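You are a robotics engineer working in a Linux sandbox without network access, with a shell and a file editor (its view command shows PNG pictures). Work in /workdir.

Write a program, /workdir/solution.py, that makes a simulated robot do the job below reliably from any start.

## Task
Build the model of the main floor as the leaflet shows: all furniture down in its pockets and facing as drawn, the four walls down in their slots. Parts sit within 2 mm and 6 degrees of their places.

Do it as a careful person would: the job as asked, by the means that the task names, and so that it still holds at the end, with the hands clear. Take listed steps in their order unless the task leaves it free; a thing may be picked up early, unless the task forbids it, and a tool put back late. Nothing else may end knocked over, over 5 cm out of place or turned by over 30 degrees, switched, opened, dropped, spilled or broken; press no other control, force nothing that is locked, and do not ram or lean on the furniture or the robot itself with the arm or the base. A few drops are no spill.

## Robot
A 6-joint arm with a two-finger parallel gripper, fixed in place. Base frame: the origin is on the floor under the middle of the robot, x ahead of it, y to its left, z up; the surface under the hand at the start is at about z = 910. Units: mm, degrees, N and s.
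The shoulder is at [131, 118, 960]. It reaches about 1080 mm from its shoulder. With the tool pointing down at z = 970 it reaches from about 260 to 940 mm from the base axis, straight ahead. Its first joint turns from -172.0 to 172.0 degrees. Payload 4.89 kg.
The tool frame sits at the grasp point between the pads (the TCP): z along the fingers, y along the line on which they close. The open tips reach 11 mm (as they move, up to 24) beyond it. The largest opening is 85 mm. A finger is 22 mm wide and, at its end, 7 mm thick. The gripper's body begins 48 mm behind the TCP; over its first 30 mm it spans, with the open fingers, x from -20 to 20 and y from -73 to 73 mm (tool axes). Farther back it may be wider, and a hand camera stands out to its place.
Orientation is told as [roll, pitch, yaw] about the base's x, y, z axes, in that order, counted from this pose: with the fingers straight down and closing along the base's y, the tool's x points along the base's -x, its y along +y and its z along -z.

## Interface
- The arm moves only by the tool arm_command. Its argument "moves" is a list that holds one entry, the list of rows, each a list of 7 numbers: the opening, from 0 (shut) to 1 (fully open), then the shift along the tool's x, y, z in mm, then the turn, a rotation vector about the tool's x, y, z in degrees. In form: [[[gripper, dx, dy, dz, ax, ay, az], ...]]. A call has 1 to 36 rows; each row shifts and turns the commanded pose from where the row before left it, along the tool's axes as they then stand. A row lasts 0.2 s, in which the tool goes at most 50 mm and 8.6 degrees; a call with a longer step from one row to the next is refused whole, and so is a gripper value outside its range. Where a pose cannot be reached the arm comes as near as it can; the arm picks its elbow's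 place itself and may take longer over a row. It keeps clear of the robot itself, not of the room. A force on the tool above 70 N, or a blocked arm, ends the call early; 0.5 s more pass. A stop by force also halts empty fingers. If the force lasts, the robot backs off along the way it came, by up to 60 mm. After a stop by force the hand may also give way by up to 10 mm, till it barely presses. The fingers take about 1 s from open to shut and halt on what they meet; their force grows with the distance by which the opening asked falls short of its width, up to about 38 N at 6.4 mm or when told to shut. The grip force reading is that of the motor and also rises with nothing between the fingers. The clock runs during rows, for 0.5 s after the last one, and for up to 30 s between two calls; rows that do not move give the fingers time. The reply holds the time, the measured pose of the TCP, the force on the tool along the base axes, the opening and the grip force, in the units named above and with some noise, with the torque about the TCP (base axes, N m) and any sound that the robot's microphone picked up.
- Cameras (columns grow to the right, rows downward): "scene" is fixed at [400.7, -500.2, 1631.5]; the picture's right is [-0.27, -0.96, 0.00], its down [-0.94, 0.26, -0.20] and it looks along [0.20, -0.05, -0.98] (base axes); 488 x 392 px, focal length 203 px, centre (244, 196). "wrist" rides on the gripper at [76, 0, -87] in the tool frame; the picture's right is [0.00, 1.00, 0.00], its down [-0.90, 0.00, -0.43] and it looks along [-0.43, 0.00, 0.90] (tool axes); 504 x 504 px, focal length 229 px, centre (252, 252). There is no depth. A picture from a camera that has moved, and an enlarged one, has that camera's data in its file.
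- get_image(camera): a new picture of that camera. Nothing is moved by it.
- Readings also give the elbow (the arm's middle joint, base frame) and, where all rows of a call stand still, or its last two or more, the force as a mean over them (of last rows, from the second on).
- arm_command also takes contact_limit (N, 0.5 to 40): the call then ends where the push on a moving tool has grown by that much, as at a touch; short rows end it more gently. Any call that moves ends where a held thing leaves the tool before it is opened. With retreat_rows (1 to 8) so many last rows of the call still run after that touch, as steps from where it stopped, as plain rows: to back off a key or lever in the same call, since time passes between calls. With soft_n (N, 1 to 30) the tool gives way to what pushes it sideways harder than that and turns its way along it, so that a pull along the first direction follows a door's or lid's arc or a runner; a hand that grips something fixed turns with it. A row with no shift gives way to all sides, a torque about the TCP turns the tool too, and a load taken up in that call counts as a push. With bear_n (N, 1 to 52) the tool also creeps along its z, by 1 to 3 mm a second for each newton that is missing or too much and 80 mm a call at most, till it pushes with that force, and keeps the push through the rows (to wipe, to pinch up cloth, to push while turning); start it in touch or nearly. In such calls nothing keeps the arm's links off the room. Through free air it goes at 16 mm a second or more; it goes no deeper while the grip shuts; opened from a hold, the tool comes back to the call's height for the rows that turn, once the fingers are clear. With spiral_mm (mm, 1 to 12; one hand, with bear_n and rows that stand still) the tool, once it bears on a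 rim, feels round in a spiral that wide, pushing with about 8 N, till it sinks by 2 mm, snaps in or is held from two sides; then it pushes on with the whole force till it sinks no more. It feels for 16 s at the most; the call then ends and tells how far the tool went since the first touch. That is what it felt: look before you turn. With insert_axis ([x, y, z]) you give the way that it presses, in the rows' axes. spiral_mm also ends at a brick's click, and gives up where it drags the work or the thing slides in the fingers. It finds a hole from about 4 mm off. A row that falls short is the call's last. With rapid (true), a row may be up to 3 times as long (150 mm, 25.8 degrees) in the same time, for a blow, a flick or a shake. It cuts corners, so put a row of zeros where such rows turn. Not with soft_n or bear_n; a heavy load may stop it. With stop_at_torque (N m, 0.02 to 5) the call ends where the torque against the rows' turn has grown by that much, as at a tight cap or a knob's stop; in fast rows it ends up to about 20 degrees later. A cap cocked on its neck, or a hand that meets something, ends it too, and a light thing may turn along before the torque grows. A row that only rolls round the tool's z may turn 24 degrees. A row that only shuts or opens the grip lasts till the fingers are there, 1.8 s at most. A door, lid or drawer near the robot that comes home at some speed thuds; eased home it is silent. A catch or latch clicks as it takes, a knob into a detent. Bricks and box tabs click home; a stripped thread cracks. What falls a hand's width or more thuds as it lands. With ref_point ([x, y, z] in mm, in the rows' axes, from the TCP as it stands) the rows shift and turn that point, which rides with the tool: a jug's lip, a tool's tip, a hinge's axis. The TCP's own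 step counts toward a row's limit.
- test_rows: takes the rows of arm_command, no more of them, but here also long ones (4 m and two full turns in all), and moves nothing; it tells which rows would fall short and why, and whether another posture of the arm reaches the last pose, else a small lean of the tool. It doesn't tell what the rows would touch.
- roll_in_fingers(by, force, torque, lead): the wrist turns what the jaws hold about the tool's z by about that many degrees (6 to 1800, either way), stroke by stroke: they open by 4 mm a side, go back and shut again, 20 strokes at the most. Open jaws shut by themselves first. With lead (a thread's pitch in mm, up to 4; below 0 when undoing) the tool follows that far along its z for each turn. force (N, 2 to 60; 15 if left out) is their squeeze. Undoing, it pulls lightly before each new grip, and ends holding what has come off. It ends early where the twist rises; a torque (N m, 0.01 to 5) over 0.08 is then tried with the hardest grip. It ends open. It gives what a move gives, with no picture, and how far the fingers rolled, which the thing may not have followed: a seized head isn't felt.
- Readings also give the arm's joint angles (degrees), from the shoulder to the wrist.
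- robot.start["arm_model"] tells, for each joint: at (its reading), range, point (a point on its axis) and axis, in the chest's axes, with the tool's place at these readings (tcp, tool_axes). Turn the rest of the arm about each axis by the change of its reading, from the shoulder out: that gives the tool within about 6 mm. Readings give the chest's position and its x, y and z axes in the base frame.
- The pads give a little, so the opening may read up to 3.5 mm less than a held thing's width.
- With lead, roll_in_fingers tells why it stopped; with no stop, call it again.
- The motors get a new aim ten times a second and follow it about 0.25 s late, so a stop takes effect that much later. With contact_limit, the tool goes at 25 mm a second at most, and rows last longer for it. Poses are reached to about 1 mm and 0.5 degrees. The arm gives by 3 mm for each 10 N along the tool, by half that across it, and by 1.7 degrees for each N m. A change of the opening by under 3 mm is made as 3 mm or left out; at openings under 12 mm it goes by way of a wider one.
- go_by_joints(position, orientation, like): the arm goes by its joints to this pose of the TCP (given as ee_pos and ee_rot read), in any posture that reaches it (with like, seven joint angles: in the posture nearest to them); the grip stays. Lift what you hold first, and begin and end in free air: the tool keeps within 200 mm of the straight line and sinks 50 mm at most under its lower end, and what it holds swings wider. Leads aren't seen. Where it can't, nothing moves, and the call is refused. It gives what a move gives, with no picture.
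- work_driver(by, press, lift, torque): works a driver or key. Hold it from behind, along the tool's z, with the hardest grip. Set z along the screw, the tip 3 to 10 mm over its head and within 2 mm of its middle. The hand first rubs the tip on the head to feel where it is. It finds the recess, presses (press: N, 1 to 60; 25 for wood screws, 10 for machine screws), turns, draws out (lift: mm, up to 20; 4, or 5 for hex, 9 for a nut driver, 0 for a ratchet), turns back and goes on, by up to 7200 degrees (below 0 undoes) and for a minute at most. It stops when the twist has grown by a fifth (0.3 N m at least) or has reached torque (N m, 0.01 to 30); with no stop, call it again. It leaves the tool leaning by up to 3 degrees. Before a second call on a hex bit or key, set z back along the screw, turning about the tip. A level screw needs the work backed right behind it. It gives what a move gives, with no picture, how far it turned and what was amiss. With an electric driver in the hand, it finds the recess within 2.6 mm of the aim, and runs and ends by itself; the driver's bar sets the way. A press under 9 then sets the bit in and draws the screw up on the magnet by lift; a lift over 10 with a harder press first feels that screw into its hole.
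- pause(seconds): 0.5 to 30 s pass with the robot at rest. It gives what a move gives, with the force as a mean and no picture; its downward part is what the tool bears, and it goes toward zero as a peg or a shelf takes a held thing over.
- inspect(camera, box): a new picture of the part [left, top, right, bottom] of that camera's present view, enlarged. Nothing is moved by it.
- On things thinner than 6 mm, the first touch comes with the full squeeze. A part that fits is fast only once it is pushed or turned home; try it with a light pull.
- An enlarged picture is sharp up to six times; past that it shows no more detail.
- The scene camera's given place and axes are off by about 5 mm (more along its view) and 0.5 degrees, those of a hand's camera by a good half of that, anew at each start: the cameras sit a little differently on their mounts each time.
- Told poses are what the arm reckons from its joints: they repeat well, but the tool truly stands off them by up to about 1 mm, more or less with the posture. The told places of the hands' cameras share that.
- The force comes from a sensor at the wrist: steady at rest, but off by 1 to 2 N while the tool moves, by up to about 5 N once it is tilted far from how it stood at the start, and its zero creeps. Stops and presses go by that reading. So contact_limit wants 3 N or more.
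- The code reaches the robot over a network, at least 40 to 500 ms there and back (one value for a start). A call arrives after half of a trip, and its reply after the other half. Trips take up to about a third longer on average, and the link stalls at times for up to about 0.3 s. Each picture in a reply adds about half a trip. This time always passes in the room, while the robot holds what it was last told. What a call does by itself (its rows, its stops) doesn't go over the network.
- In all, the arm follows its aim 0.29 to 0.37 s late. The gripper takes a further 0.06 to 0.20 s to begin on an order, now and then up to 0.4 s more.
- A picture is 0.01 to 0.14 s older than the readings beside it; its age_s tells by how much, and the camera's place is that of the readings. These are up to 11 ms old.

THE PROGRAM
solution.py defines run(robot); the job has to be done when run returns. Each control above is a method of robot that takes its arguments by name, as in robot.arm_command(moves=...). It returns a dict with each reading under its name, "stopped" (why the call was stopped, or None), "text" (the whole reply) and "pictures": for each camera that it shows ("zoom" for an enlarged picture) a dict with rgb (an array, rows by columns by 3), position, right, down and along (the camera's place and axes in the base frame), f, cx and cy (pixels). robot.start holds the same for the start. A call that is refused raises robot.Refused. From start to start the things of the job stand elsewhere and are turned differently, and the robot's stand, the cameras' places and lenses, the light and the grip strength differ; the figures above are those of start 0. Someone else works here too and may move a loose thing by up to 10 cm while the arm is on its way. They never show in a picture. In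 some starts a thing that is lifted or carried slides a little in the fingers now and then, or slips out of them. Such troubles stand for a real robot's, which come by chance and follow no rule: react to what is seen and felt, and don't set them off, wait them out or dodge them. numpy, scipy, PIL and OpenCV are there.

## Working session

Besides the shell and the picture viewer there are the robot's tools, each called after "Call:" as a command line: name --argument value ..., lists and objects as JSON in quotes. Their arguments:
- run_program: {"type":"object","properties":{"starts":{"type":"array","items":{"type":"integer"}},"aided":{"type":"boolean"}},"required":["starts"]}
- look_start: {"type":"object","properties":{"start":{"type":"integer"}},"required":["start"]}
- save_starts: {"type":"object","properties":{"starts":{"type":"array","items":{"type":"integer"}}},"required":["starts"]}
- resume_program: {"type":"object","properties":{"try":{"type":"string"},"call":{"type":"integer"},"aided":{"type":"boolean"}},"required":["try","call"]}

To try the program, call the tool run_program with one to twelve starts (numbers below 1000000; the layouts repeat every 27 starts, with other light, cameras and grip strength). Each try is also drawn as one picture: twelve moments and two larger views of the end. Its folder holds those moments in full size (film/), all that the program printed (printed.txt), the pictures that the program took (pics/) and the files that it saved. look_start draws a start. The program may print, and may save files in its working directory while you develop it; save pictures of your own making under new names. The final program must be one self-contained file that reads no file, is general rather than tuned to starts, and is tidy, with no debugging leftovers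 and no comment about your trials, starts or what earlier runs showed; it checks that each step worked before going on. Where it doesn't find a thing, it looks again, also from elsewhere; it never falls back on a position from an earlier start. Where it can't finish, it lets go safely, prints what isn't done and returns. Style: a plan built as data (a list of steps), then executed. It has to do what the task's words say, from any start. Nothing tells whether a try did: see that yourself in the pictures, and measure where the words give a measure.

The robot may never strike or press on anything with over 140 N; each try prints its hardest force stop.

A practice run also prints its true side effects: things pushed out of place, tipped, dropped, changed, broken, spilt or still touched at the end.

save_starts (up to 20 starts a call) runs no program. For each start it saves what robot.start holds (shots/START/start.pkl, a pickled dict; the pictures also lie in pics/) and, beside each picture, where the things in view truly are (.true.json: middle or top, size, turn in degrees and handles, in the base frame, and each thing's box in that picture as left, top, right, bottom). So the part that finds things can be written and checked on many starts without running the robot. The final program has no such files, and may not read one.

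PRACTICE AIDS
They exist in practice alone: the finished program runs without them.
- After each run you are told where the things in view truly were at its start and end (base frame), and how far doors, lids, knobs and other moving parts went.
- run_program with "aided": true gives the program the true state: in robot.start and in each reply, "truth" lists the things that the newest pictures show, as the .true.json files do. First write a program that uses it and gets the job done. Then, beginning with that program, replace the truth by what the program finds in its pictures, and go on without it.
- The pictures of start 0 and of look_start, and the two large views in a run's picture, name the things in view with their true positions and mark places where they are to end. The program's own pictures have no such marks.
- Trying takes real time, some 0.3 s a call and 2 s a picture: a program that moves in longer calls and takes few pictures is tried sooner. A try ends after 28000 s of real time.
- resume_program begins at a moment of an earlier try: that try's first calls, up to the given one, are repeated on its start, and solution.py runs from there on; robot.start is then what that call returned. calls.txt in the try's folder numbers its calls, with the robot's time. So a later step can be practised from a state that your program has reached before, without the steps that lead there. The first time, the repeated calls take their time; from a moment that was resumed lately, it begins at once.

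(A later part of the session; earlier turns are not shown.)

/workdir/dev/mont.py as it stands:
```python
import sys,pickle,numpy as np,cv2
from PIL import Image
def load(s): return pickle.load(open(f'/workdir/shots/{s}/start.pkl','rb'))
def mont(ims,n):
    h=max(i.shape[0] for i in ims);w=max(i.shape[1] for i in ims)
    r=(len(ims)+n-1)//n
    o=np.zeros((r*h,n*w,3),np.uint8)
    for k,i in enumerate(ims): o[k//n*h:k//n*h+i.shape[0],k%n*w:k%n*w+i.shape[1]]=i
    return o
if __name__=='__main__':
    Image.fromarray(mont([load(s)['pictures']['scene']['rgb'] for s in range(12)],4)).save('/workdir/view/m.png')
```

Call:
run_program --starts '[6]' --aided true

```text
start 6: the program ran to its end; ended at 6 s after 12 calls; force stops 0; side effects: none; picture: runs/004_start6/film.png
truly, at the start (base frame, mm): model base middle [600.0, -30.0, 920.0], turned -92.0 degrees; model sink counter middle [633.0, 399.0, 935.0], turned 167.0 degrees; model range middle [427.0, 401.0, 935.0], turned -153.0 degrees; model fridge middle [847.0, -363.0, 947.0], turned 111.0 degrees; model island middle [732.0, 245.0, 931.0], turned -147.0 degrees; model dining table middle [739.0, 398.0, 928.0], turned -148.0 degrees; model chair middle [563.0, -363.0, 931.0], turned -94.0 degrees; model chair middle [393.0, -168.0, 931.0], turned -7.0 degrees; model chair middle [747.0, 462.0, 931.0], turned -152.0 degrees; model chair middle [736.0, 43.0, 931.0], turned -109.0 degrees; model sofa middle [611.0, -535.0, 929.0], turned 51.0 degrees; model coffee table middle [827.0, -293.0, 921.0], turned -97.0 degrees; model lamp table middle [743.0, -324.0, 933.0], turned 40.0 degrees; model mirror wall middle [806.0, -135.0, 977.0], turned -67.0 degrees; model cupboard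 wall middle [824.0, 56.0, 977.0], turned -128.0 degrees; model wide window wall middle [536.0, 265.0, 977.0], turned -15.0 degrees
truly, at the end (base frame, mm): model base middle [600.0, -30.0, 920.0], turned -92.0 degrees; model sink counter middle [633.0, 399.0, 935.0], turned 167.0 degrees; model range middle [427.0, 401.0, 935.0], turned -153.0 degrees; model fridge middle [847.0, -363.0, 947.0], turned 111.0 degrees; model island middle [732.0, 245.0, 931.0], turned -147.0 degrees; model dining table middle [739.0, 398.0, 928.0], turned -148.0 degrees; model chair middle [563.0, -363.0, 931.0], turned -94.0 degrees; model chair middle [393.0, -168.0, 931.0], turned -7.0 degrees; model chair middle [747.0, 462.0, 931.0], turned -152.0 degrees; model chair middle [736.0, 43.0, 931.0], turned -109.0 degrees; model sofa middle [611.0, -535.0, 929.0], turned 51.0 degrees; model coffee table middle [827.0, -293.0, 921.0], turned -97.0 degrees; model lamp table middle [743.0, -324.0, 933.0], turned 40.0 degrees; model mirror wall middle [806.0, -135.0, 977.0], turned -67.0 degrees; model cupboard wall middle [824.0, 56.0, 977.0], turned -128.0 degrees; model wide window wall middle [536.0, 265.0, 977.0], turned -15.0 degrees
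[11.0, 15.0, 1382.1], 'chest position': [-0.1, 0.0, 960.0], 'chest axes': [[1.0, 0.0, 0.0], [0.0, 1.0, 0.0], [0.0, 0.0, 1.0]], 'truth': [{'name': 'model base', 'centre': [600.0, -30.0, 920.0], 'size': [436.0, 174.0, 20.0], 'yaw': -92.0, 'tilt': 0, 'foot_top_z': [910.0, 930.0]}, {'name': 'model sink counter', 'centre': [633.0, 399.0, 935.0], 'size': [102.0, 24.0, 51.0], 'yaw': 167.0, 'tilt': 0, 'foot_top_z': [910.0, 961.0]}, {'name': 'model range', 'centre': [427.0, 401.0, 935.0], 'size': [64.0, 24.0, 51.0], 'yaw': -153.0, 'tilt': 0, 'foot_top_z': [910.0, 961.0]}, {'name': 'model fridge', 'centre': [847.0, -363.0, 947.0], 'size': [34.0, 30.0, 75.0], 'yaw': 111.0, 'tilt': 0, 'foot_top_z': [910.0, 985.0]}, {'name': 'model island', 'centre': [732.0, 245.0, 931.0], 'size': [72.0, 46.0, 42.0], 'yaw': -147.0, 'tilt': 0, 'foot_top_z': [910.0, 952.0]}, {'name': 'model dining table', 'centre': [739.0, 398.0, 928.0], 'size': [48.0, 48.0, 36.0], 'yaw': -148.0, 'tilt': 0, 'foot_top_z': [910.0, 946.0]}, {'name': 'model chair', 'centre': [563.0, -363.0, 931.0], 'size': [20.0, 20.0, 42.0], 'yaw': -94.0, 'tilt': 0, 'foot_top_z': [910.0, 952.0]}, {'name': 'model chair', 'centre': [393.0, -168.0, 931.0], 'size': [20.0, 20.0, 42.0], 'yaw': -7.0, 'tilt': 0, 'foot_top_z': [910.0, 952.0]}, {'name': 'model chair', 'centre': [747.0, 462.0, 931.0], 'size': [20.0, 20.0, 42.0], 'yaw': -152.0, 'tilt': 0, 'foot_top_z': [910.0, 952.0]}, {'name': 'model chair', 'centre': [736.0, 43.0, 931.0], 'size': [20.0, 20.0, 42.0], 'yaw': -109.0, 'tilt': 0, 'foot_top_z': [910.0, 952.0]}, {'name': 'model sofa', 'centre': [611.0, -535.0, 929.0], 'size': [122.0, 92.0, 38.0], 'yaw': 51.0, 'tilt': 0, 'foot_top_z': [910.0, 948.0]}, {'name': 'model coffee table', 'centre': [827.0, -293.0, 921.0], 'size': [36.0, 22.0, 22.0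], 'yaw': -97.0, 'tilt': 0, 'foot_top_z': [910.0, 932.0]}, {'name': 'model lamp table', 'centre': [743.0, -324.0, 933.0], 'size': [18.0, 18.0, 47.0], 'yaw': 40.0, 'tilt': 0, 'foot_top_z': [910.0, 957.0]}, {'name': 'model mirror wall', 'centre': [806.0, -135.0, 977.0], 'size': [258.0, 6.0, 122.0], 'yaw': -67.0, 'tilt': 0, 'foot_top_z': [916.0, 1038.0]}, {'name': 'model cupboard wall', 'centre': [824.0, 56.0, 977.0], 'size': [136.0, 6.0, 122.0], 'yaw': -128.0, 'tilt': 0, 'foot_top_z': [916.0, 1038.0]}, {'name': 'model wide window wall', 'centre': [536.0, 265.0, 977.0], 'size': [132.0, 6.0, 122.0], 'yaw': -15.0, 'tilt': 0, 'foot_top_z': [916.0, 1038.0]}], 'pictures': {}}
['Refused', 'start']
```

```bash
cd /workdir; ls -R runs/004_start6; cut -c1-700 runs/004_start6/printed.txt; cat runs/004_start6/calls.txt; cat runs/004_start6/pics/*zoom.json
```

```text
runs/004_start6:
calls.txt
film
film.png
pics
printed.txt
solution.py

runs/004_start6/film:
00_0s.png
01_0s.png
02_0s.png
03_6s.png
04_6s.png
05_6s.png
06_6s.png
07_6s.png
08_6s.png
09_6s.png
10_6s.png
11_6s.png

runs/004_start6/pics:
000_scene.json
000_scene.png
000_wrist.json
000_wrist.png
001_zoom.json
001_zoom.png
002_zoom.json
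002_zoom.png
003_zoom.json
003_zoom.png
004_zoom.json
004_zoom.png
005_zoom.json
005_zoom.png
006_zoom.json
006_zoom.png
007_zoom.json
007_zoom.png
008_zoom.json
008_zoom.png
010_wrist.json
010_wrist.png
3.25 times; it has an f, cx and cy of its own dict_keys(['zoom']) {'position': array([  52.5,  498.6, 1473. ]), 'right': array([-0.4884, -0.8726,  0.    ]), 'down': array([-0.4908,  0.2747, -0.8268]), 'along': array([ 0.7215, -0.4038, -0.5625]), 'f': 810.2, 'cx': 582.3, 'cy': 280.6, 'age_s': 0.091, 'rgb': (392, 488, 3)}
1.00 times; it has an f, cx and cy of its own dict_keys(['zoom']) {'position': array([ 428.4,   61. , 1317.6]), 'right': array([-2.e-04,  1.e+00,  4.e-04]), 'down': array([0.9027, 0.    , 0.4303]), 'along': array([ 4.303e-01,  4.000e-04, -9.027e-01]), 'f': 229.4, 'cx': 252.0, 'cy': 252.0, 'age_s': 0.038, 'rgb': (504, 504, 3)}
5.04 times; it has an f, cx and cy of its own dict_keys(['zoom']) {'position': array([ 428.3,   61. , 1317.6]), 'right': array([-2.e-04,  1.e+00,  4.e-04]), 'down': array([0.9027, 0.    , 0.4303]), 'along': array([ 4.303e-01,  4.000e-04, -9.027e-01]), 'f': 1156.0, 'cx': 766.1, 'cy': 766.1, 'age_s': 0.018, 'rgb': (504, 504, 3)}
time: 3.9
ee_pos: [504.8, 60.7, 1239.2]
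ee_rot: [0.0, 0.0, 0.0]
contact_force: [0.2, 0.2, -0.5]
wrist_torque: [-0.01, 0.02, 0.0]
opening: 85.3
grip_force: 0.0
joint angles: [-9.6, -6.9, 0.0, 82.2, 75.3, 90.0, -9.6]
elbow: [11.0, 15.0, 1382.1]
joints allow a turn about the tool's z of: [180.0, -160.0]
chest position: [-0.1, 0.0, 960.0]
chest axes: [[1.0, 0.0, 0.0], [0.0, 1.0, 0.0], [0.0, 0.0, 1.0]] dict_keys(['stopped', 'text', 'time', 'ee_pos', 'ee_rot', 'contact_force', 'wrist_torque', 'opening', 'grip_force', 'joint angles', 'elbow', "joints allow a turn about the tool's z of", 'chest position', 'chest axes', 'truth', 'pictures']) dict_keys([])
taken dict_keys(['stopped', 'text', 'taken', 'truth', 'pictures']) dict_keys(['wrist'])
{'stopped': None, 'text': 'would fall short: row 1 (row 1: joint 3 at its end (1 is at the shoulder); short by 305.0 mm and 0.0 degrees; no clear posture reaches the last pose from here)', 'would fall short': 'row 1 (row 1: joint 3 at its end (1 is at the shoulder); short by 305.0 mm and 0.0 degrees; no clear posture reaches the last pose from here)', 'truth': [{'name': 'model base', 'centre': [600.0, -30.0, 920.0], 'size': [436.0, 174.0, 20.0], 'yaw': -92.0, 'tilt': 0, 'foot_top_z': [910.0, 930.0]}, {'name': 'model sink counter', 'centre': [633.0, 399.0, 935.0], 'size': [102.0, 24.0, 51.0], 'yaw': 167.0, 'tilt': 0, 'foot_top_z': [910.0, 961.0]}, {'name': 'model range', 'centre': [427.0, 401
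{'stopped': None, 'text': 'time: 5.8\nee_pos: [504.9, 60.7, 1239.2]\nee_rot: [0.0, 0.0, 0.0]\ncontact_force: [0.4, 0.2, -0.5]\nmean force: [0.27, 0.25, -0.45]\nwrist_torque: [-0.01, 0.05, -0.01]\nopening: 85.3\ngrip_force: 0.1\njoint angles: [-9.6, -6.9, 0.0, 82.2, 75.3, 90.0, -9.6]\nelbow: [11.0, 15.0, 1382.1]\nchest position: [-0.1, 0.0, 960.0]\nchest axes: [[1.0, 0.0, 0.0], [0.0, 1.0, 0.0], [0.0, 0.0, 1.0]]', 'time': 5.8, 'ee_pos': [504.9, 60.7, 1239.2], 'ee_rot': [0.0, 0.0, 0.0], 'contact_force': [0.4, 0.2, -0.5], 'mean force': [0.27, 0.25, -0.45], 'wrist_torque': [-0.01, 0.05, -0.01], 'opening': 85.3, 'grip_force': 0.1, 'joint angles': [-9.6, -6.9, 0.0, 82.2, 75.3, 90.0, -9.6], 'elbow':
['Refused', 'start']
1 0.1 s inspect
2 0.5 s inspect
3 0.9 s inspect
4 1.2 s inspect
5 1.6 s inspect
6 2.0 s inspect
7 2.4 s inspect
8 2.7 s inspect
9 3.9 s arm_command
10 4.1 s get_image
11 4.5 s test_rows
12 5.8 s pause
{"position": [52.5, 498.6, 1473.0], "right": [-0.4884, -0.8726, 0.0], "down": [-0.4908, 0.2747, -0.8268], "along": [0.7215, -0.4038, -0.5625], "f": 810.2, "cx": 582.3, "cy": 280.6, "age_s": 0.091}{"position": [52.5, 498.6, 1473.0], "right": [-0.4884, -0.8726, 0.0], "down": [-0.4908, 0.2747, -0.8268], "along": [0.7215, -0.4038, -0.5625], "f": 1620.5, "cx": 1132.2, "cy": 511.6, "age_s": 0.118}{"position": [52.5, 498.6, 1473.0], "right": [-0.4884, -0.8726, 0.0], "down": [-0.4908, 0.2747, -0.8268], "along": [0.7215, -0.4038, -0.5625], "f": 1620.5, "cx": 709.2, "cy": 511.6, "age_s": 0.088}{"position": [52.5, 498.6, 1473.0], "right": [-0.4884, -0.8726, 0.0], "down": [-0.4908, 0.2747, -0.8268], "along": [0.7215, -0.4038, -0.5625], "f": 1620.5, "cx": 1099.6, "cy": 218.8, "age_s": 0.126}{"position": [52.5, 498.6, 1473.0], "right": [-0.4884, -0.8726, 0.0], "down": [-0.4908, 0.2747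, -0.8268], "along": [0.7215, -0.4038, -0.5625], "f": 1620.5, "cx": 709.2, "cy": 251.3, "age_s": 0.106}{"position": [52.5, 498.6, 1473.0], "right": [-0.4884, -0.8726, 0.0], "down": [-0.4908, 0.2747, -0.8268], "along": [0.7215, -0.4038, -0.5625], "f": 810.2, "cx": 45.5, "cy": 166.7, "age_s": 0.123}{"position": [428.4, 61.0, 1317.6], "right": [-0.0002, 1.0, 0.0004], "down": [0.9027, 0.0, 0.4303], "along": [0.4303, 0.0004, -0.9027], "f": 229.4, "cx": 252.0, "cy": 252.0, "age_s": 0.038}{"position": [428.3, 61.0, 1317.6], "right": [-0.0002, 1.0, 0.0004], "down": [0.9027, 0.0, 0.4303], "along": [0.4303, 0.0004, -0.9027], "f": 1156.0, "cx": 766.1, "cy": 766.1, "age_s": 0.018}
```

View /workdir/runs/004_start6/film.png

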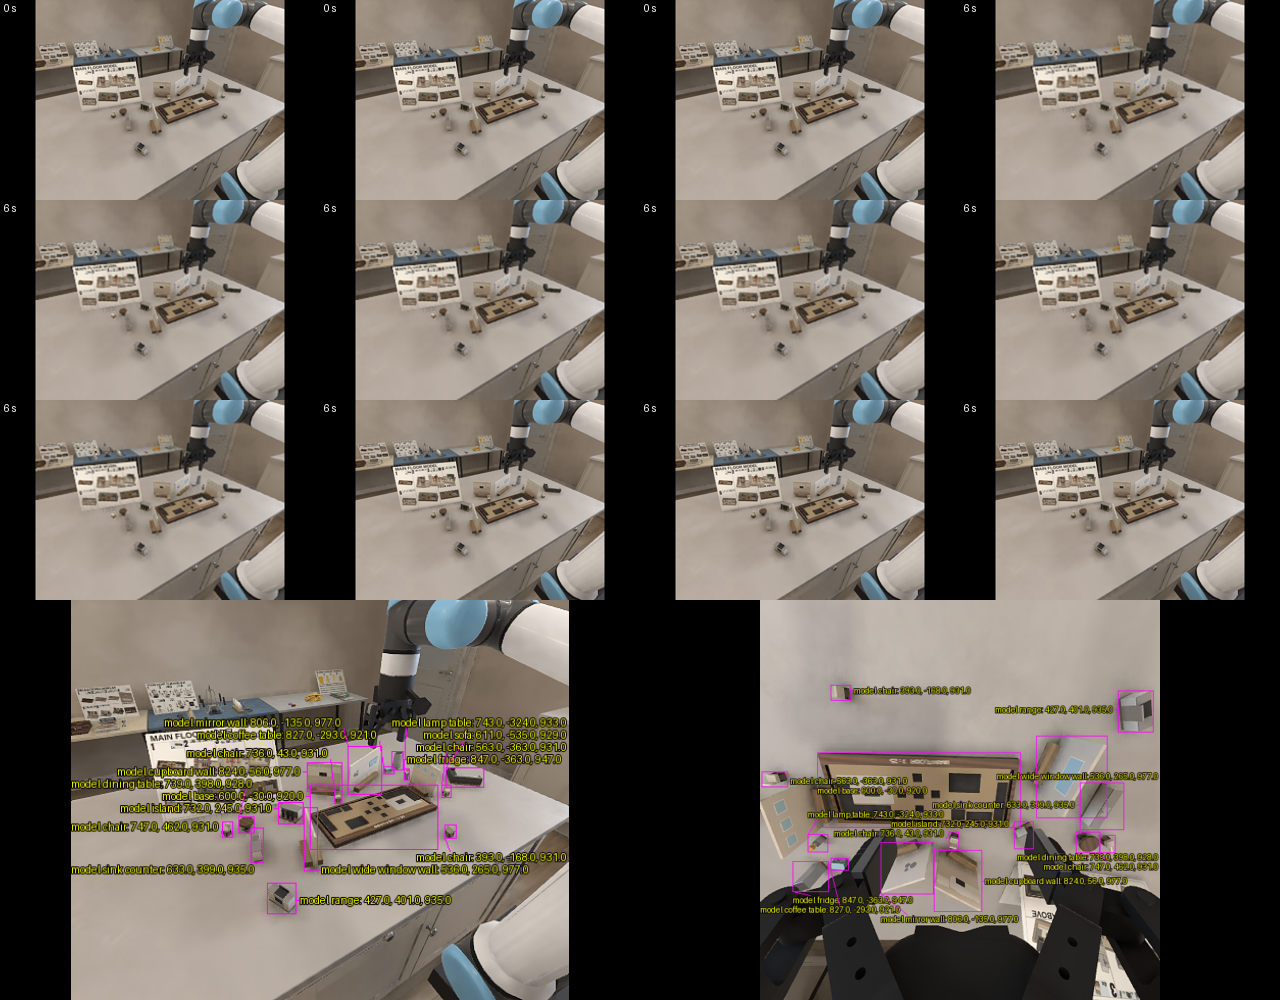

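```bash
cd /workdir; cat > dev/m.py <<'E'
import sys,numpy as np,cv2
from PIL import Image
sys.path.insert(0,'/workdir/dev')
from mont import mont
n=int(sys.argv[1]);sc=float(sys.argv[2])
ims=[np.array(Image.open(f).convert('RGB')) for f in sys.argv[3:]]
ims=[cv2.resize(i,None,fx=sc,fy=sc,interpolation=cv2.INTER_CUBIC if sc>1 else cv2.INTER_AREA) for i in ims]
Image.fromarray(mont(ims,n)).save('/workdir/view/m.png')
E
python3 dev/m.py 2 1.5 runs/004_start6/pics/00[1-6]_zoom.png
```

```text
(no output)
```

View /workdir/view/m.png

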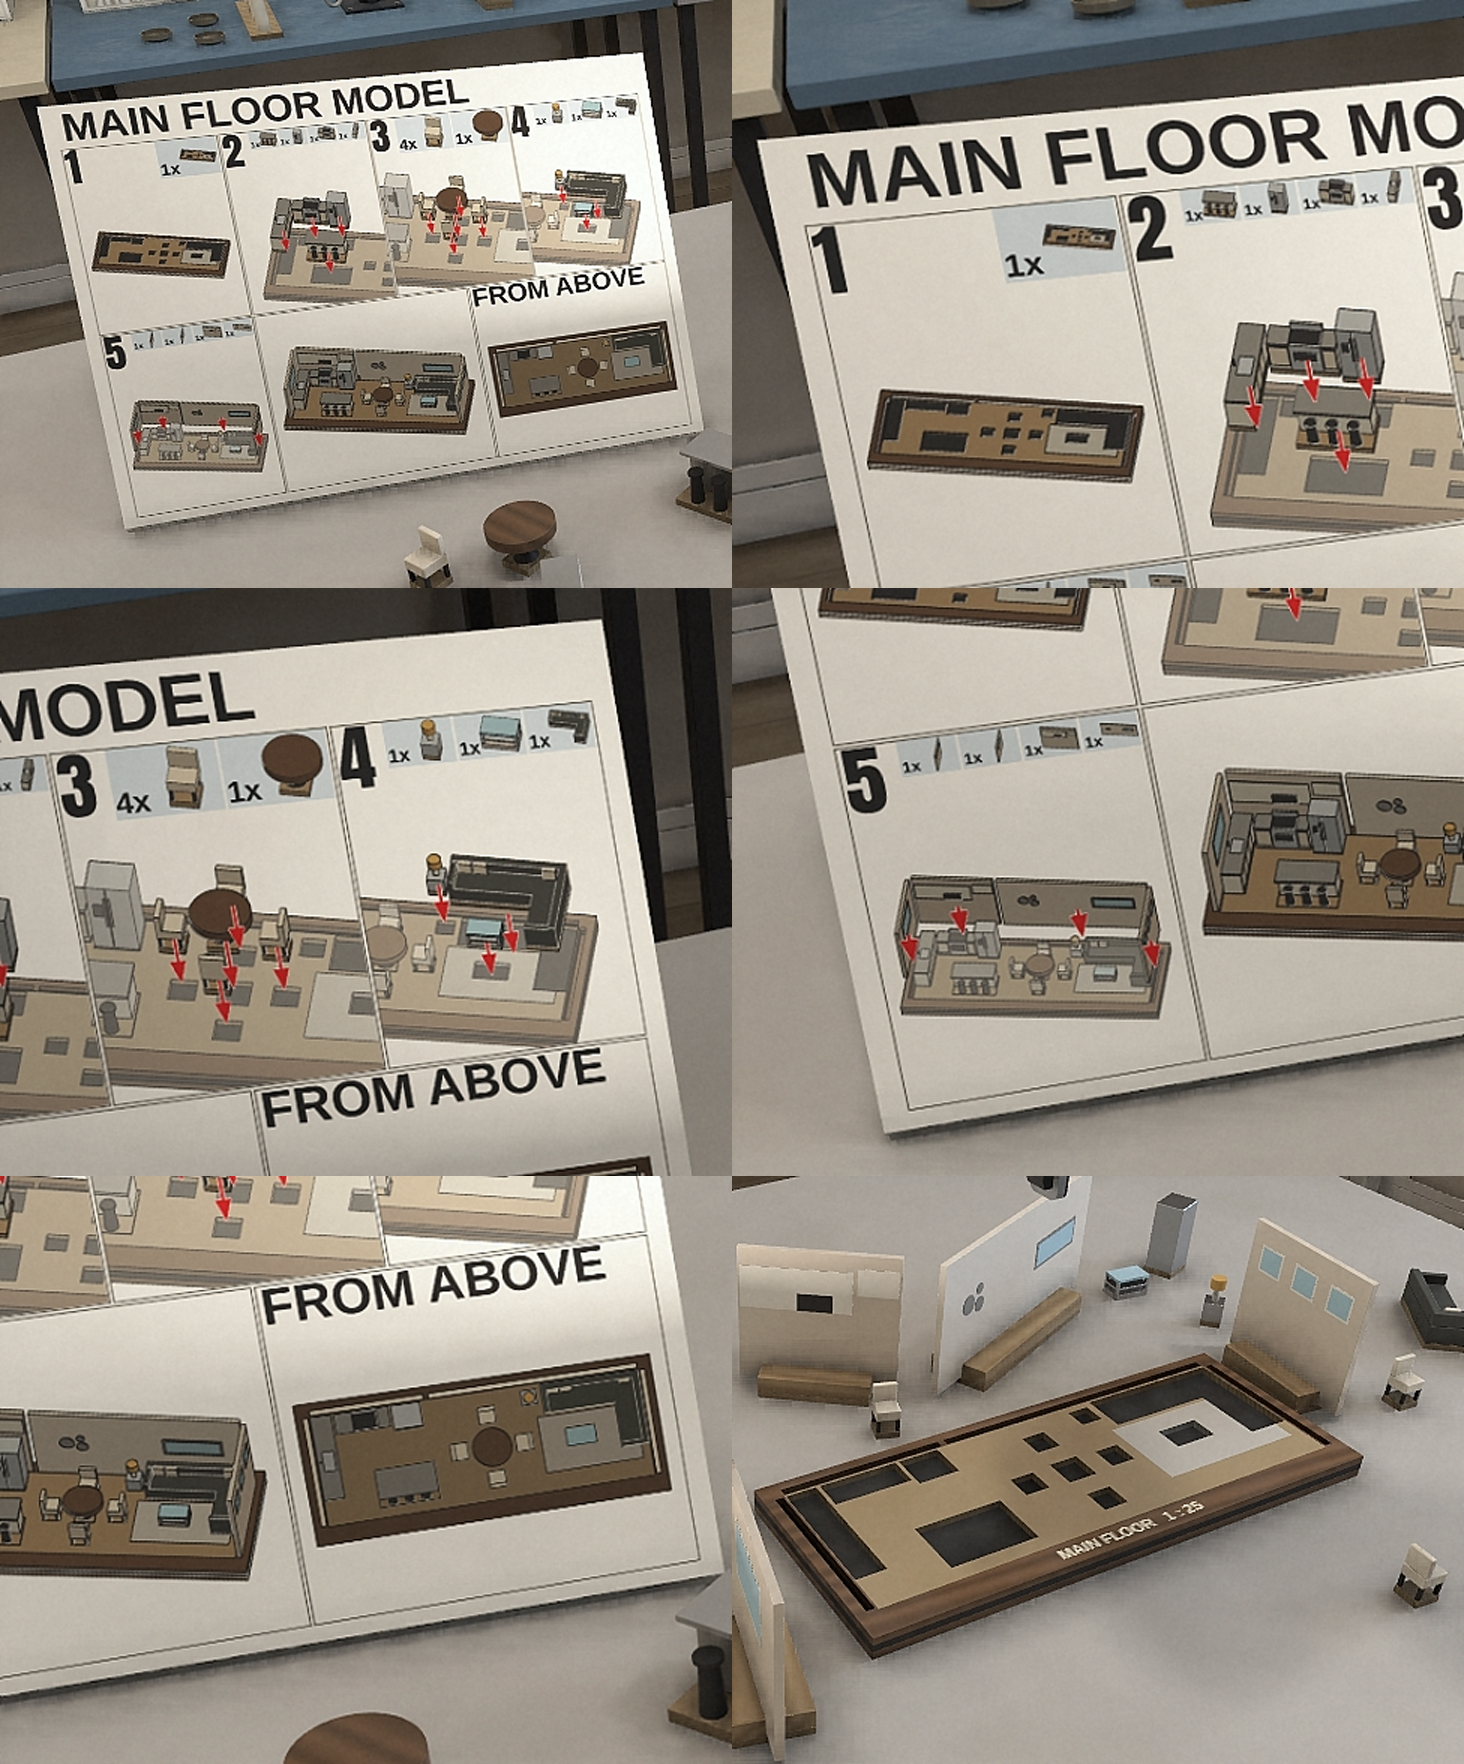

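```bash
cd /workdir; cat > dev/lay.py <<'E'
import json,pickle,numpy as np,sys,cv2
from PIL import Image
sys.path.insert(0,'/workdir/dev')
from mont import mont
ims=[]
for s in range(27):
    a=json.load(open(f'/workdir/shots/{s}/pics/000_scene.true.json'))['things']
    b=json.load(open(f'/workdir/shots/{s}/pics/000_wrist.true.json'))['things']
    seen={}
    for t in a+b: seen[(t['name'],tuple(t['centre']))]=t
    far=[(t['name'][6:],int(np.hypot(t['centre'][0]-60,t['centre'][1]))) for t in seen.values()]
    print(s,[f for f in far if f[1]>860 or f[1]<340], set(t['tilt'] for t in seen.values()))
    im=np.full((330,400,3),255,np.uint8)
    P=lambda p:(int((200-p[1]*.22)*16),int((290-p[0]*.22)*16))
    cv2.circle(im,P((60,0)),int(895*.22*16),(200,200,255),1,cv2.LINE_AA,4)
    cv2.circle(im,P((60,0)),int(60*.22*16),(200,200,255),1,cv2.LINE_AA,4)
    for t in seen.values():
        c=np.array(t['centre'][:2]);y=np.radians(t['yaw']);R=np.array([[np.cos(y),-np.sin(y)],[np.sin(y),np.cos(y)]])
        q=c+(np.array([[1,1],[1,-1],[-1,-1],[-1,1]])*t['size'][:2]/2)@R.T
        cv2.polylines(im,[np.array([P(p) for p in q])],True,(255,0,0) if 'wall' in t['name'] else (0,0,0),1,cv2.LINE_AA,4)
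    cv2.putText(im,str(s),(5,20),0,.6,(0,0,0))
    ims.append(im)
Image.fromarray(mont(ims,5)).save('/workdir/view/m.png')
E
python3 dev/lay.py
```

```text
0 [('range', 954), ('island', 889), ('dining table', 942), ('sofa', 917)] {0}
1 [('chair', 924), ('chair', 914), ('sofa', 1009)] {0}
2 [('sofa', 930)] {0}
3 [('fridge', 961)] {0}
4 [('sink counter', 896), ('island', 903), ('chair', 866), ('chair', 864)] {0}
5 [('fridge', 945), ('chair', 864), ('sofa', 942)] {0}
6 [('fridge', 866)] {0}
7 [('chair', 938), ('sofa', 993)] {0}
8 [('chair', 875), ('chair', 915), ('mirror wall', 862)] {0}
9 [('chair', 896), ('sofa', 931)] {0}
10 [('island', 863), ('chair', 907), ('sofa', 1018), ('cupboard wall', 890)] {0}
11 [('sofa', 1008), ('lamp table', 926)] {0}
12 [('island', 863), ('sofa', 963), ('mirror wall', 867)] {0}
13 [('fridge', 885)] {0}
14 [('fridge', 873), ('coffee table', 1006)] {0}
15 [('chair', 876), ('chair', 867), ('chair', 882), ('sofa', 1044)] {0}
16 [('range', 887), ('chair', 871)] {0}
17 [('sink counter', 940), ('lamp table', 918)] {0}
18 [('sofa', 877)] {0}
19 [('fridge', 863), ('chair', 969), ('sofa', 868)] {0}
20 [('chair', 891)] {0}
21 [('sofa', 1027), ('lamp table', 930), ('mirror wall', 904)] {0}
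22 [('chair', 945), ('chair', 870)] {0}
23 [('sink counter', 882), ('sofa', 944), ('mirror wall', 888)] {0}
24 [('island', 883), ('chair', 917), ('sofa', 943), ('mirror wall', 863), ('cupboard wall', 877)] {0}
25 [('island', 874), ('sofa', 1029), ('mirror wall', 867), ('cupboard wall', 885)] {0}
26 [('dining table', 904), ('sofa', 935), ('mirror wall', 862)] {0}
```

View /workdir/view/m.png

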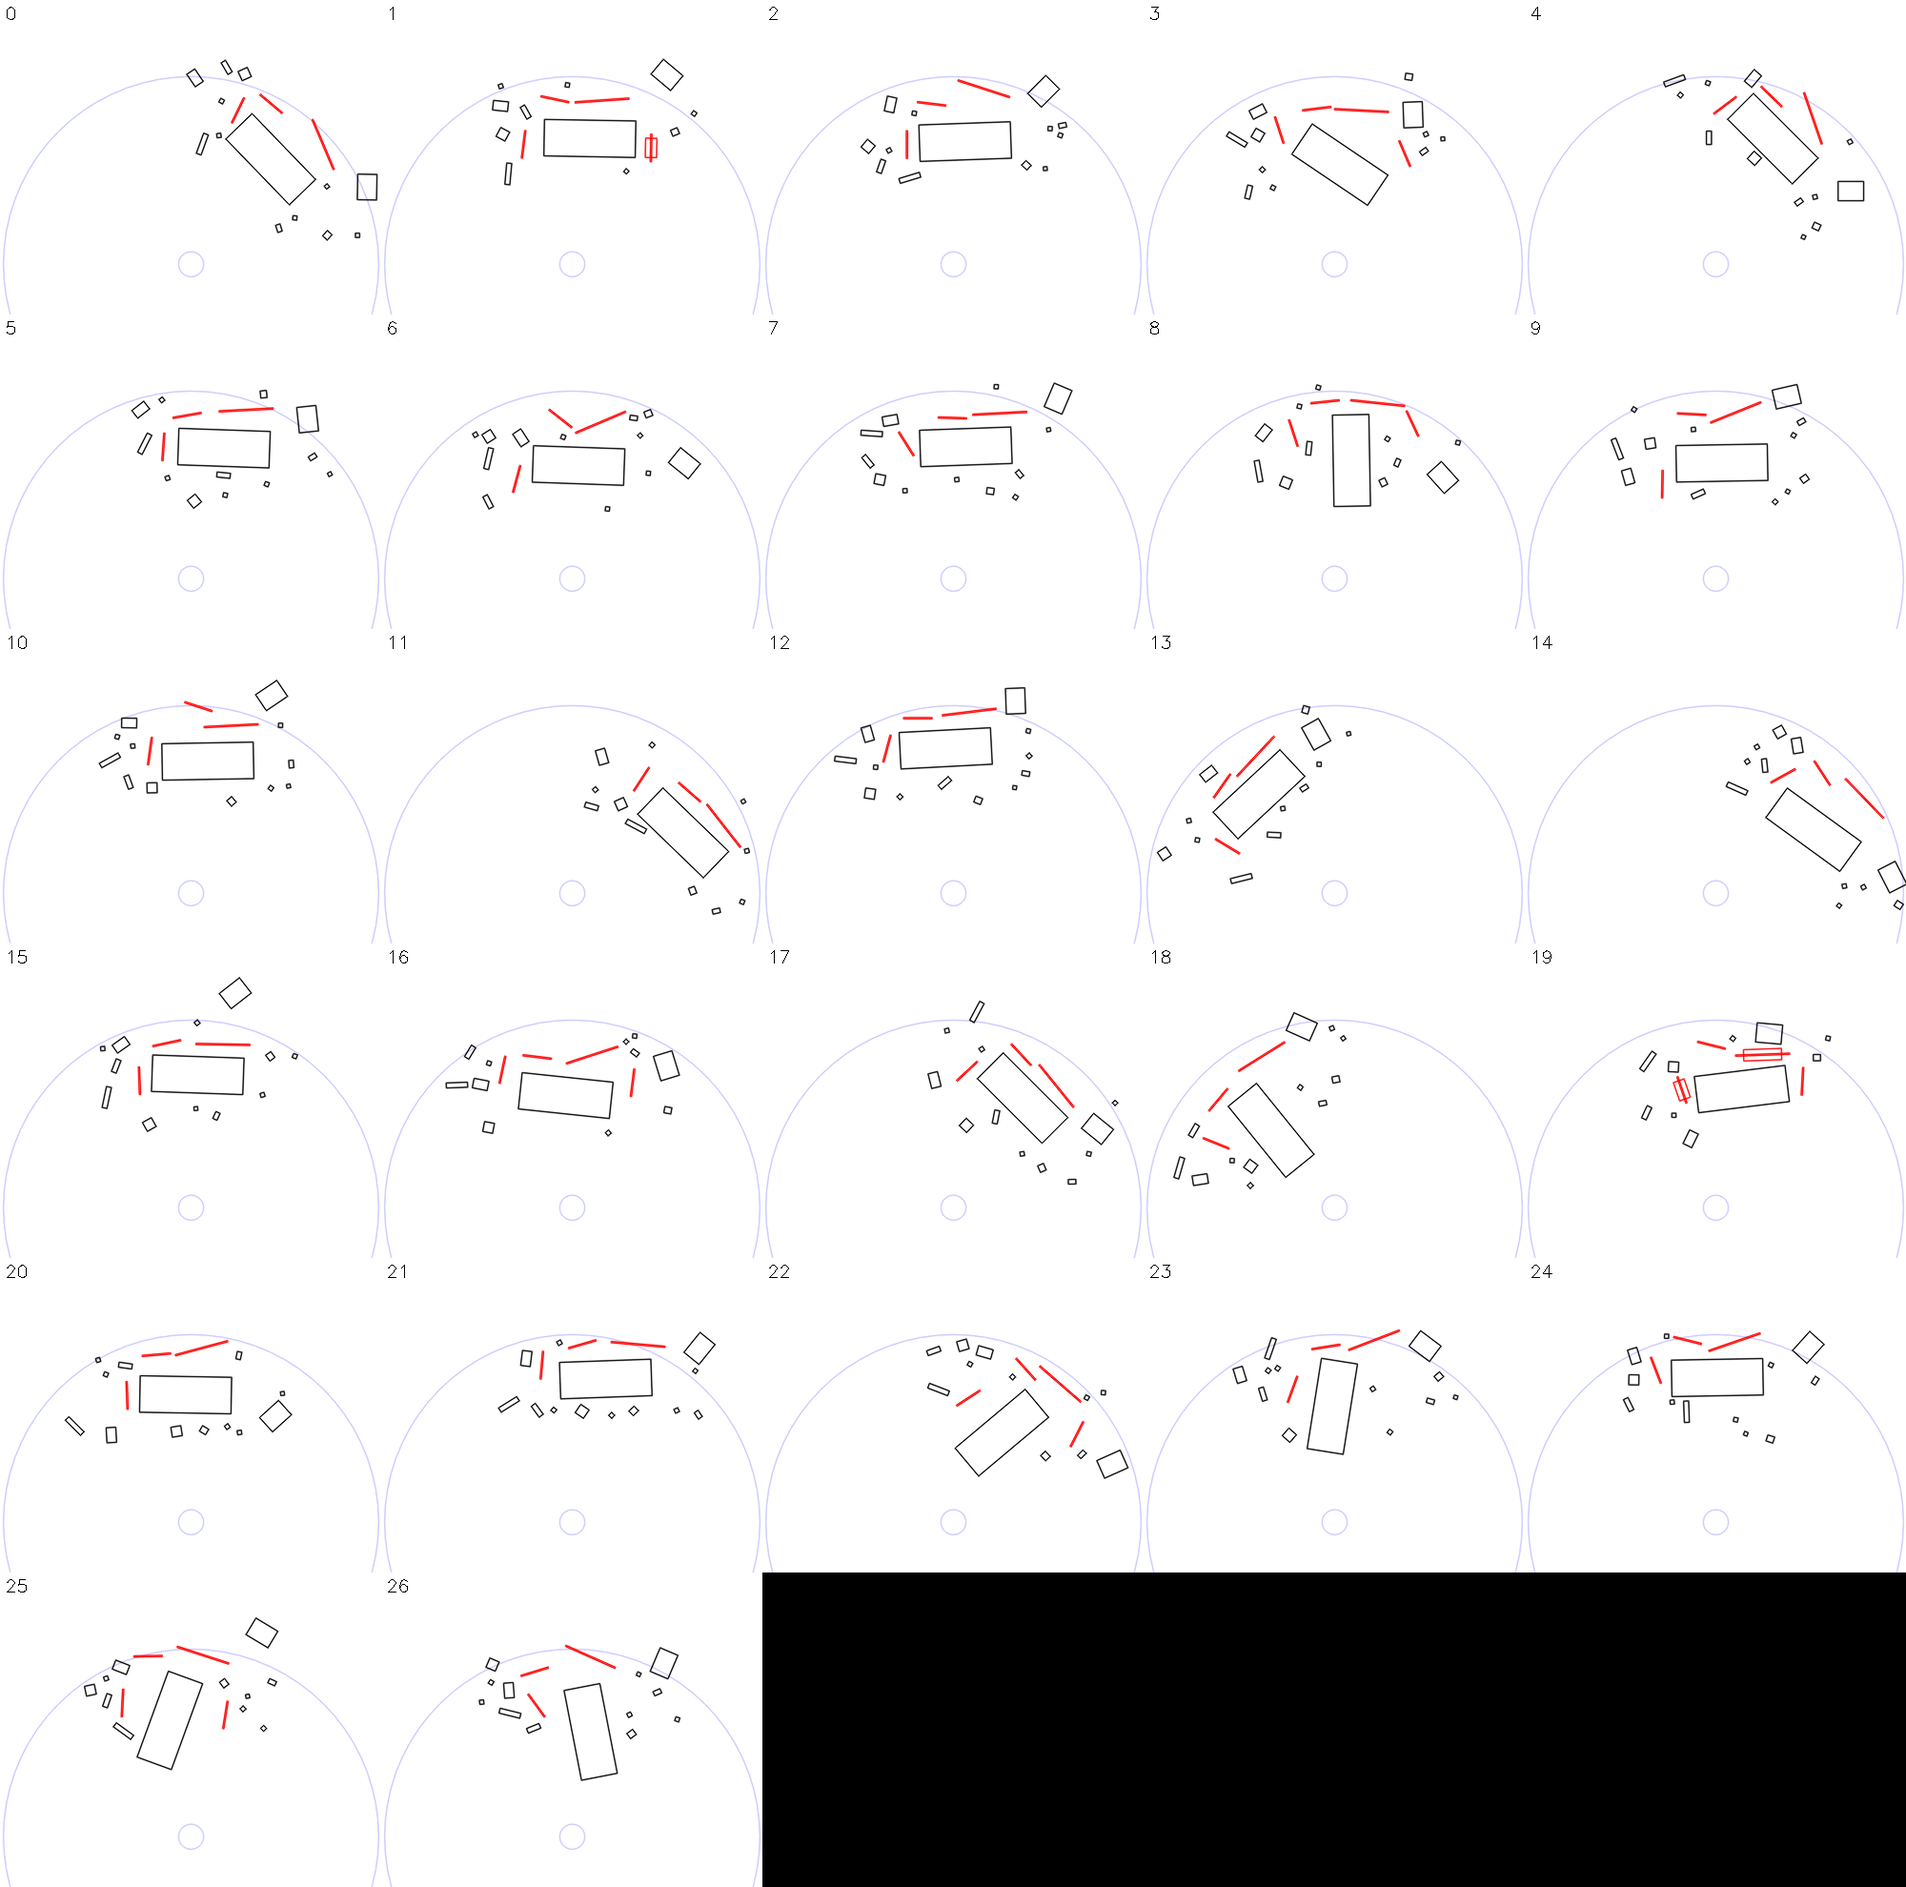

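```bash
cd /workdir; cat > dev/explib.py <<'E'
import numpy as np, pickle, cv2
from scipy.spatial.transform import Rotation as Rot
DOWN=np.diag([-1.,1,-1])
def T(R=np.eye(3),p=(0,0,0)):
    M=np.eye(4);M[:3,:3]=R;M[:3,3]=p;return M
def rz(a): return Rot.from_euler('z',a,degrees=True).as_matrix()
def ry(a): return Rot.from_euler('y',a,degrees=True).as_matrix()
def rx(a): return Rot.from_euler('x',a,degrees=True).as_matrix()
def tool_pose(r): return T(Rot.from_euler('xyz',r['ee_rot'],degrees=True).as_matrix()@DOWN,r['ee_pos'])
B=np.array([60.,0,960]);L1,L2,LAT,L3,L4=425.,392.2,134.,100.,242.
def ik(M):
    z=M[:3,2];W=M[:3,3]-L4*z-B
    q1=np.arctan2(W[1],W[0])-np.arcsin(LAT/np.hypot(*W[:2]))
    u=np.array([np.cos(q1),np.sin(q1),0]);v=np.array([-u[1],u[0],0])
    d=-np.arcsin(z@v);phi=np.arctan2(-z@u,-z[2])
    w=np.cos(phi)*u-np.array([0,0,np.sin(phi)])
    P=W-L3*w;r,h=P@u,P[2]
    c=(r*r+h*h-L1**2-L2**2)/(2*L1*L2)
    if abs(c)>1: return None
    q4=np.arccos(c);q2=np.arctan2(r,h)-np.arctan2(L2*np.sin(q4),L1+L2*c)
    x=M[:3,0];q7=np.arctan2(np.cross(-w,x)@z,-w@x)
    return np.degrees([q1,q2,q4,q2+q4-phi,d+np.pi/2,q7])
def fk(q):
    q1,q2,q4,q5,q6,q7=np.radians(q);phi=q2+q4-q5;d=q6-np.pi/2
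    u=np.array([np.cos(q1),np.sin(q1),0]);v=np.array([-u[1],u[0],0]);k=np.array([0,0,1.])
    w=np.cos(phi)*u-np.sin(phi)*k;n=-np.sin(phi)*u-np.cos(phi)*k
    z=n*np.cos(d)-v*np.sin(d);x=-w*np.cos(q7)+np.cross(z,-w)*np.sin(q7)
    p=B+LAT*v+(L1*np.sin(q2)+L2*np.sin(q2+q4))*u+(L1*np.cos(q2)+L2*np.cos(q2+q4))*k+L3*w+L4*z
    return T(np.c_[x,np.cross(z,x),z],p)
class X:
    def __init__(s,robot): s.r=robot;s.last=robot.start;s.g=1.;s.log=[]
    @property
    def M(s): return tool_pose(s.last)
    def send(s,poses,**kw):
        cur=s.M;rows=[]
        for P in poses:
            D=np.linalg.inv(cur)@P;cur=P
            rows.append([s.g,*map(float,D[:3,3]),*map(float,Rot.from_matrix(D[:3,:3]).as_rotvec(degrees=True))])
        for i in range(0,len(rows),36):
            s.last=s.r.arm_command(moves=[rows[i:i+36]],**kw)
            if s.last['stopped']: print('stopped',s.last['stopped']);break
        return s.last
    def line(s,P,step=40,**kw):
        A=s.M;rv=Rot.from_matrix(A[:3,:3].T@P[:3,:3]).as_rotvec()
        n=int(max(np.linalg.norm(P[:3,3]-A[:3,3])/step,np.degrees(np.linalg.norm(rv))/8))+1
        return s.send([T(A[:3,:3]@Rot.from_rotvec(rv*t).as_matrix(),A[:3,3]*(1-t)+P[:3,3]*t) for t in np.arange(1,n+1)/n],**kw)
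    def go(s,P):
        A=s.M;qa,qb=ik(A),ik(P)
        if qb is None or abs(qb[5])>172 or qb[2]<10: return False
        n=int(max(abs(qa-qb).max()/7,1))
        while True:
            ps=[]
            for t in np.arange(n+1)/n:
                Q=fk(qa*(1-t)+qb*t);Q[2,3]=A[2,3]*(1-t)+P[2,3]*t;ps.append(Q)
            ds=[np.linalg.inv(a)@b for a,b in zip(ps,ps[1:])]
            if max(np.linalg.norm(d[:3,3]) for d in ds)<48 and max(Rot.from_matrix(d[:3,:3]).magnitude() for d in ds)<np.radians(8.4): break
            n+=1
        s.send(ps[1:]+[P]);return True
    def grip(s,g):
        s.g=g;s.last=s.r.arm_command(moves=[[[g,0,0,0,0,0,0]]]);return s.last
    def snap(s,tag,box=None,cam='wrist'):
        r=s.r.inspect(camera=cam,box=[float(b) for b in box]) if box is not None else s.r.get_image(camera=cam)
        p=dict(list(r['pictures'].values())[0]);p.update(tag=tag,tool=s.M,truth=r.get('truth'),opening=s.last['opening'],q=s.last['joint angles'])
        s.log.append(p);return p
    def zoom_at(s,tag,pt,rad):
        c=(np.linalg.inv(s.M)@np.r_[pt,1])[:3]-[76,0,-87]
        d=c@[-.43,0,.903];u=252+229.4*c[1]/d;v=252+229.4*(c@[-.903,0,-.43])/d;h=min(max(229.4*rad/d,42),251)
        u,v=np.clip([u,v],h,504-h)
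        return s.snap(tag,[u-h,v-h,u+h,v+h])
    def view(s,pt,az,ang,z,lean=0):
        R=rz(az)@ry(-lean)@DOWN;off=R@[76,0,-87];h=z+off[2]-pt[2]
        c=np.array(pt)+[-h*np.tan(np.radians(ang))*np.cos(np.radians(az)),-h*np.tan(np.radians(ang))*np.sin(np.radians(az)),h]
        return s.go(T(R,c-off))
    def save(s): pickle.dump(s.log,open('log.pkl','wb'))
E
cat > dev/e1.py <<'E'
def run(robot):
    x=X(robot)
    print(ik(x.M),robot.start['joint angles'])
    things=robot.start['truth']
    base=[t for t in things if t['name']=='model base'][0]
    c=np.array(base['centre']);c[2]=930
    Rb=rz(base['yaw'])
    x.snap('scene',cam='scene')
    for az,ang,z in [(0,10,1200),(90,10,1200),(-90,10,1200),(150,20,1200),(-150,20,1150),(0,30,1100)]:
        if x.view(c,az,ang,z):
            print(x.last['ee_pos'],ik(x.M).round(1),x.last['joint angles'])
            x.zoom_at('base',c,240)
    for dx in (-165,-55,55,165):
        for dy in (-45,45):
            p=c+Rb@[dx,dy,0]
            if x.view(p,base['yaw']+90,0,1070): x.zoom_at('basez',p,65)
    for dx in (-165,-55,55,165):
        p=c+Rb@[dx,30,0]
        if x.view(p,base['yaw']+90+25,35,1070): x.zoom_at('baseo',p,80)
    done=set()
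    for t in things:
        if t['name'] in ('model base',) or t['name'] in done: continue
        p=np.array(t['centre'])
        if np.hypot(p[0]-60,p[1])>800: continue
        done.add(t['name'])
        for k,(a,ang) in enumerate([(20,0),(20,40),(110,40),(200,40),(290,40)]):
            if x.view(p,t['yaw']+a,ang,1070): x.zoom_at(t['name'],p,np.linalg.norm(t['size'])/2*1.1)
            else: print('no',t['name'],a)
    x.save()
E
cat dev/explib.py dev/e1.py > solution.py
```

```text
(no output)
```

Call:
run_program --starts '[20]' --aided true

```text
start 20: the program ran to its end; ended at 222 s after 110 calls; force stops 0; side effects: none; picture: runs/005_start20/film.png
truly, at the start (base frame, mm): model base middle [668.0, 26.0, 920.0], turned -91.0 degrees; model sink counter middle [519.0, 555.0, 935.0], turned -135.0 degrees; model range middle [807.0, 313.0, 935.0], turned 82.0 degrees; model fridge middle [499.0, -62.0, 947.0], turned 60.0 degrees; model island middle [476.0, 380.0, 931.0], turned -177.0 degrees; model dining table middle [493.0, 69.0, 928.0], turned -81.0 degrees; model chair middle [516.0, -173.0, 931.0], turned -57.0 degrees; model chair middle [488.0, -231.0, 931.0], turned -171.0 degrees; model chair middle [765.0, 406.0, 931.0], turned -20.0 degrees; model chair middle [834.0, 443.0, 931.0], turned 15.0 degrees; model sofa middle [566.0, -403.0, 929.0], turned 132.0 degrees; model coffee table middle [855.0, -228.0, 921.0], turned -12.0 degrees; model lamp table middle [674.0, -436.0, 933.0], turned 7.0 degrees; model mirror wall middle [890.0, -50.0, 977.0], turned -75.0 degrees; model cupboard wall middle [859.0, 165.0, 977.0], turned -85.0 degrees; model wide window wall middle [665.0, 305.0, 977.0], turned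 2.0 degrees
truly, at the end (base frame, mm): model base middle [668.0, 26.0, 920.0], turned -91.0 degrees; model sink counter middle [519.0, 555.0, 935.0], turned -135.0 degrees; model range middle [807.0, 313.0, 935.0], turned 82.0 degrees; model fridge middle [499.0, -62.0, 947.0], turned 60.0 degrees; model island middle [476.0, 380.0, 931.0], turned -177.0 degrees; model dining table middle [493.0, 69.0, 928.0], turned -81.0 degrees; model chair middle [488.0, -231.0, 931.0], turned -171.0 degrees; model chair middle [765.0, 406.0, 931.0], turned -20.0 degrees; model chair middle [834.0, 443.0, 931.0], turned 15.0 degrees; model sofa middle [566.0, -403.0, 929.0], turned 132.0 degrees; model coffee table middle [855.0, -228.0, 921.0], turned -12.0 degrees; model mirror wall middle [890.0, -50.0, 977.0], turned -75.0 degrees; model cupboard wall middle [859.0, 165.0, 977.0], turned -85.0 degrees; model wide window wall middle [665.0, 305.0, 977.0], turned 2.0 degrees; model three window wall middle [671.0, -273.0, 977.0], turned 2.0 degrees; wall rest middle [665.0, 305.0, 920.0], turned 2.0 degrees
[-68.89356338 -13.87886384  85.32324716  71.44438332  90.
 -68.99356338] [-68.9, -13.8, 0.0, 85.3, 71.5, 90.0, -69.0]
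[681.6, 25.1, 1199.4] [-10.1  16.8  62.2  78.9  90.  -10.2] [-10.1, 16.8, 0.0, 62.2, 79.0, 90.0, -10.2]
[668.5, 39.1, 1199.1] [ -9.   14.9  64.8  79.7  90.  -98.8] [-9.0, 14.9, 0.0, 64.8, 79.7, 90.0, -98.8]
[667.1, 14.1, 1199.0] [-11.4  14.4  65.4  80.   90.1  78.4] [-11.4, 14.5, 0.0, 65.3, 79.9, 90.1, 78.4]
[714.1, -0.7, 1199.2] [ -11.9   21.7   55.6   77.4   90.  -161.5] [-11.9, 21.8, 0.0, 55.5, 77.3, 90.0, -161.5]
[699.1, 43.2, 1152.3] [ -8.1  18.6  66.8  85.5  90.2 141.6] [-8.1, 18.6, 0.0, 66.8, 85.5, 90.2, 141.6]
[595.9, 27.4, 1099.1] [-11.8   3.9  92.4  96.4  89.5 -11.6] [-11.8, 3.9, 0.0, 92.4, 96.4, 89.5, -11.6]
no model island 20
no model island 20
no model chair 200
no model lamp table 110
no model wide window wall 200
```

```bash
cd /workdir; ls runs/005_start20; python3 - <<'E'
import pickle,sys,numpy as np
sys.path.insert(0,'dev')
from mont import mont
from PIL import Image
L=pickle.load(open('runs/005_start20/log.pkl','rb'))
print([(i,p['tag'][6:] or p['tag'],int(p['f'])) for i,p in enumerate(L)])
Image.fromarray(mont([p['rgb'] for p in L[7:19]],4)).save('view/m.png')
E
```

```text
calls.txt
film
film.png
log.pkl
pics
printed.txt
solution.py
[(0, 'scene', 230), (1, 'base', 366), (2, 'base', 366), (3, 'base', 366), (4, 'base', 396), (5, 'base', 343), (6, 'base', 309), (7, 'basez', 793), (8, 'basez', 795), (9, 'basez', 791), (10, 'basez', 796), (11, 'basez', 792), (12, 'basez', 794), (13, 'basez', 796), (14, 'basez', 791), (15, 'baseo', 866), (16, 'baseo', 859), (17, 'baseo', 860), (18, 'baseo', 860), (19, 'sink counter', 789), (20, 'sink counter', 1104), (21, 'sink counter', 1103), (22, 'sink counter', 1106), (23, 'sink counter', 1097), (24, 'fridge', 977), (25, 'fridge', 1376), (26, 'fridge', 1376), (27, 'fridge', 1376), (28, 'fridge', 1376), (29, 'island',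 1369), (30, 'island', 1376), (31, 'island', 1374), (32, 'dining table', 1231), (33, 'dining table', 1376), (34, 'dining table', 1376), (35, 'dining table', 1376), (36, 'dining table', 1376), (37, 'chair', 1376), (38, 'chair', 1376), (39, 'chair', 1376), (40, 'chair', 1376), (41, 'sofa', 603), (42, 'sofa', 836), (43, 'sofa', 838), (44, 'sofa', 836), (45, 'sofa', 840), (46, 'lamp table', 1376), (47, 'lamp table', 1376), (48, 'lamp table', 1376), (49, 'lamp table', 1376), (50, 'wide window wall', 419), (51, 'wide window wall', 578), (52, 'wide window wall', 580), (53, 'wide window wall', 579)]
```

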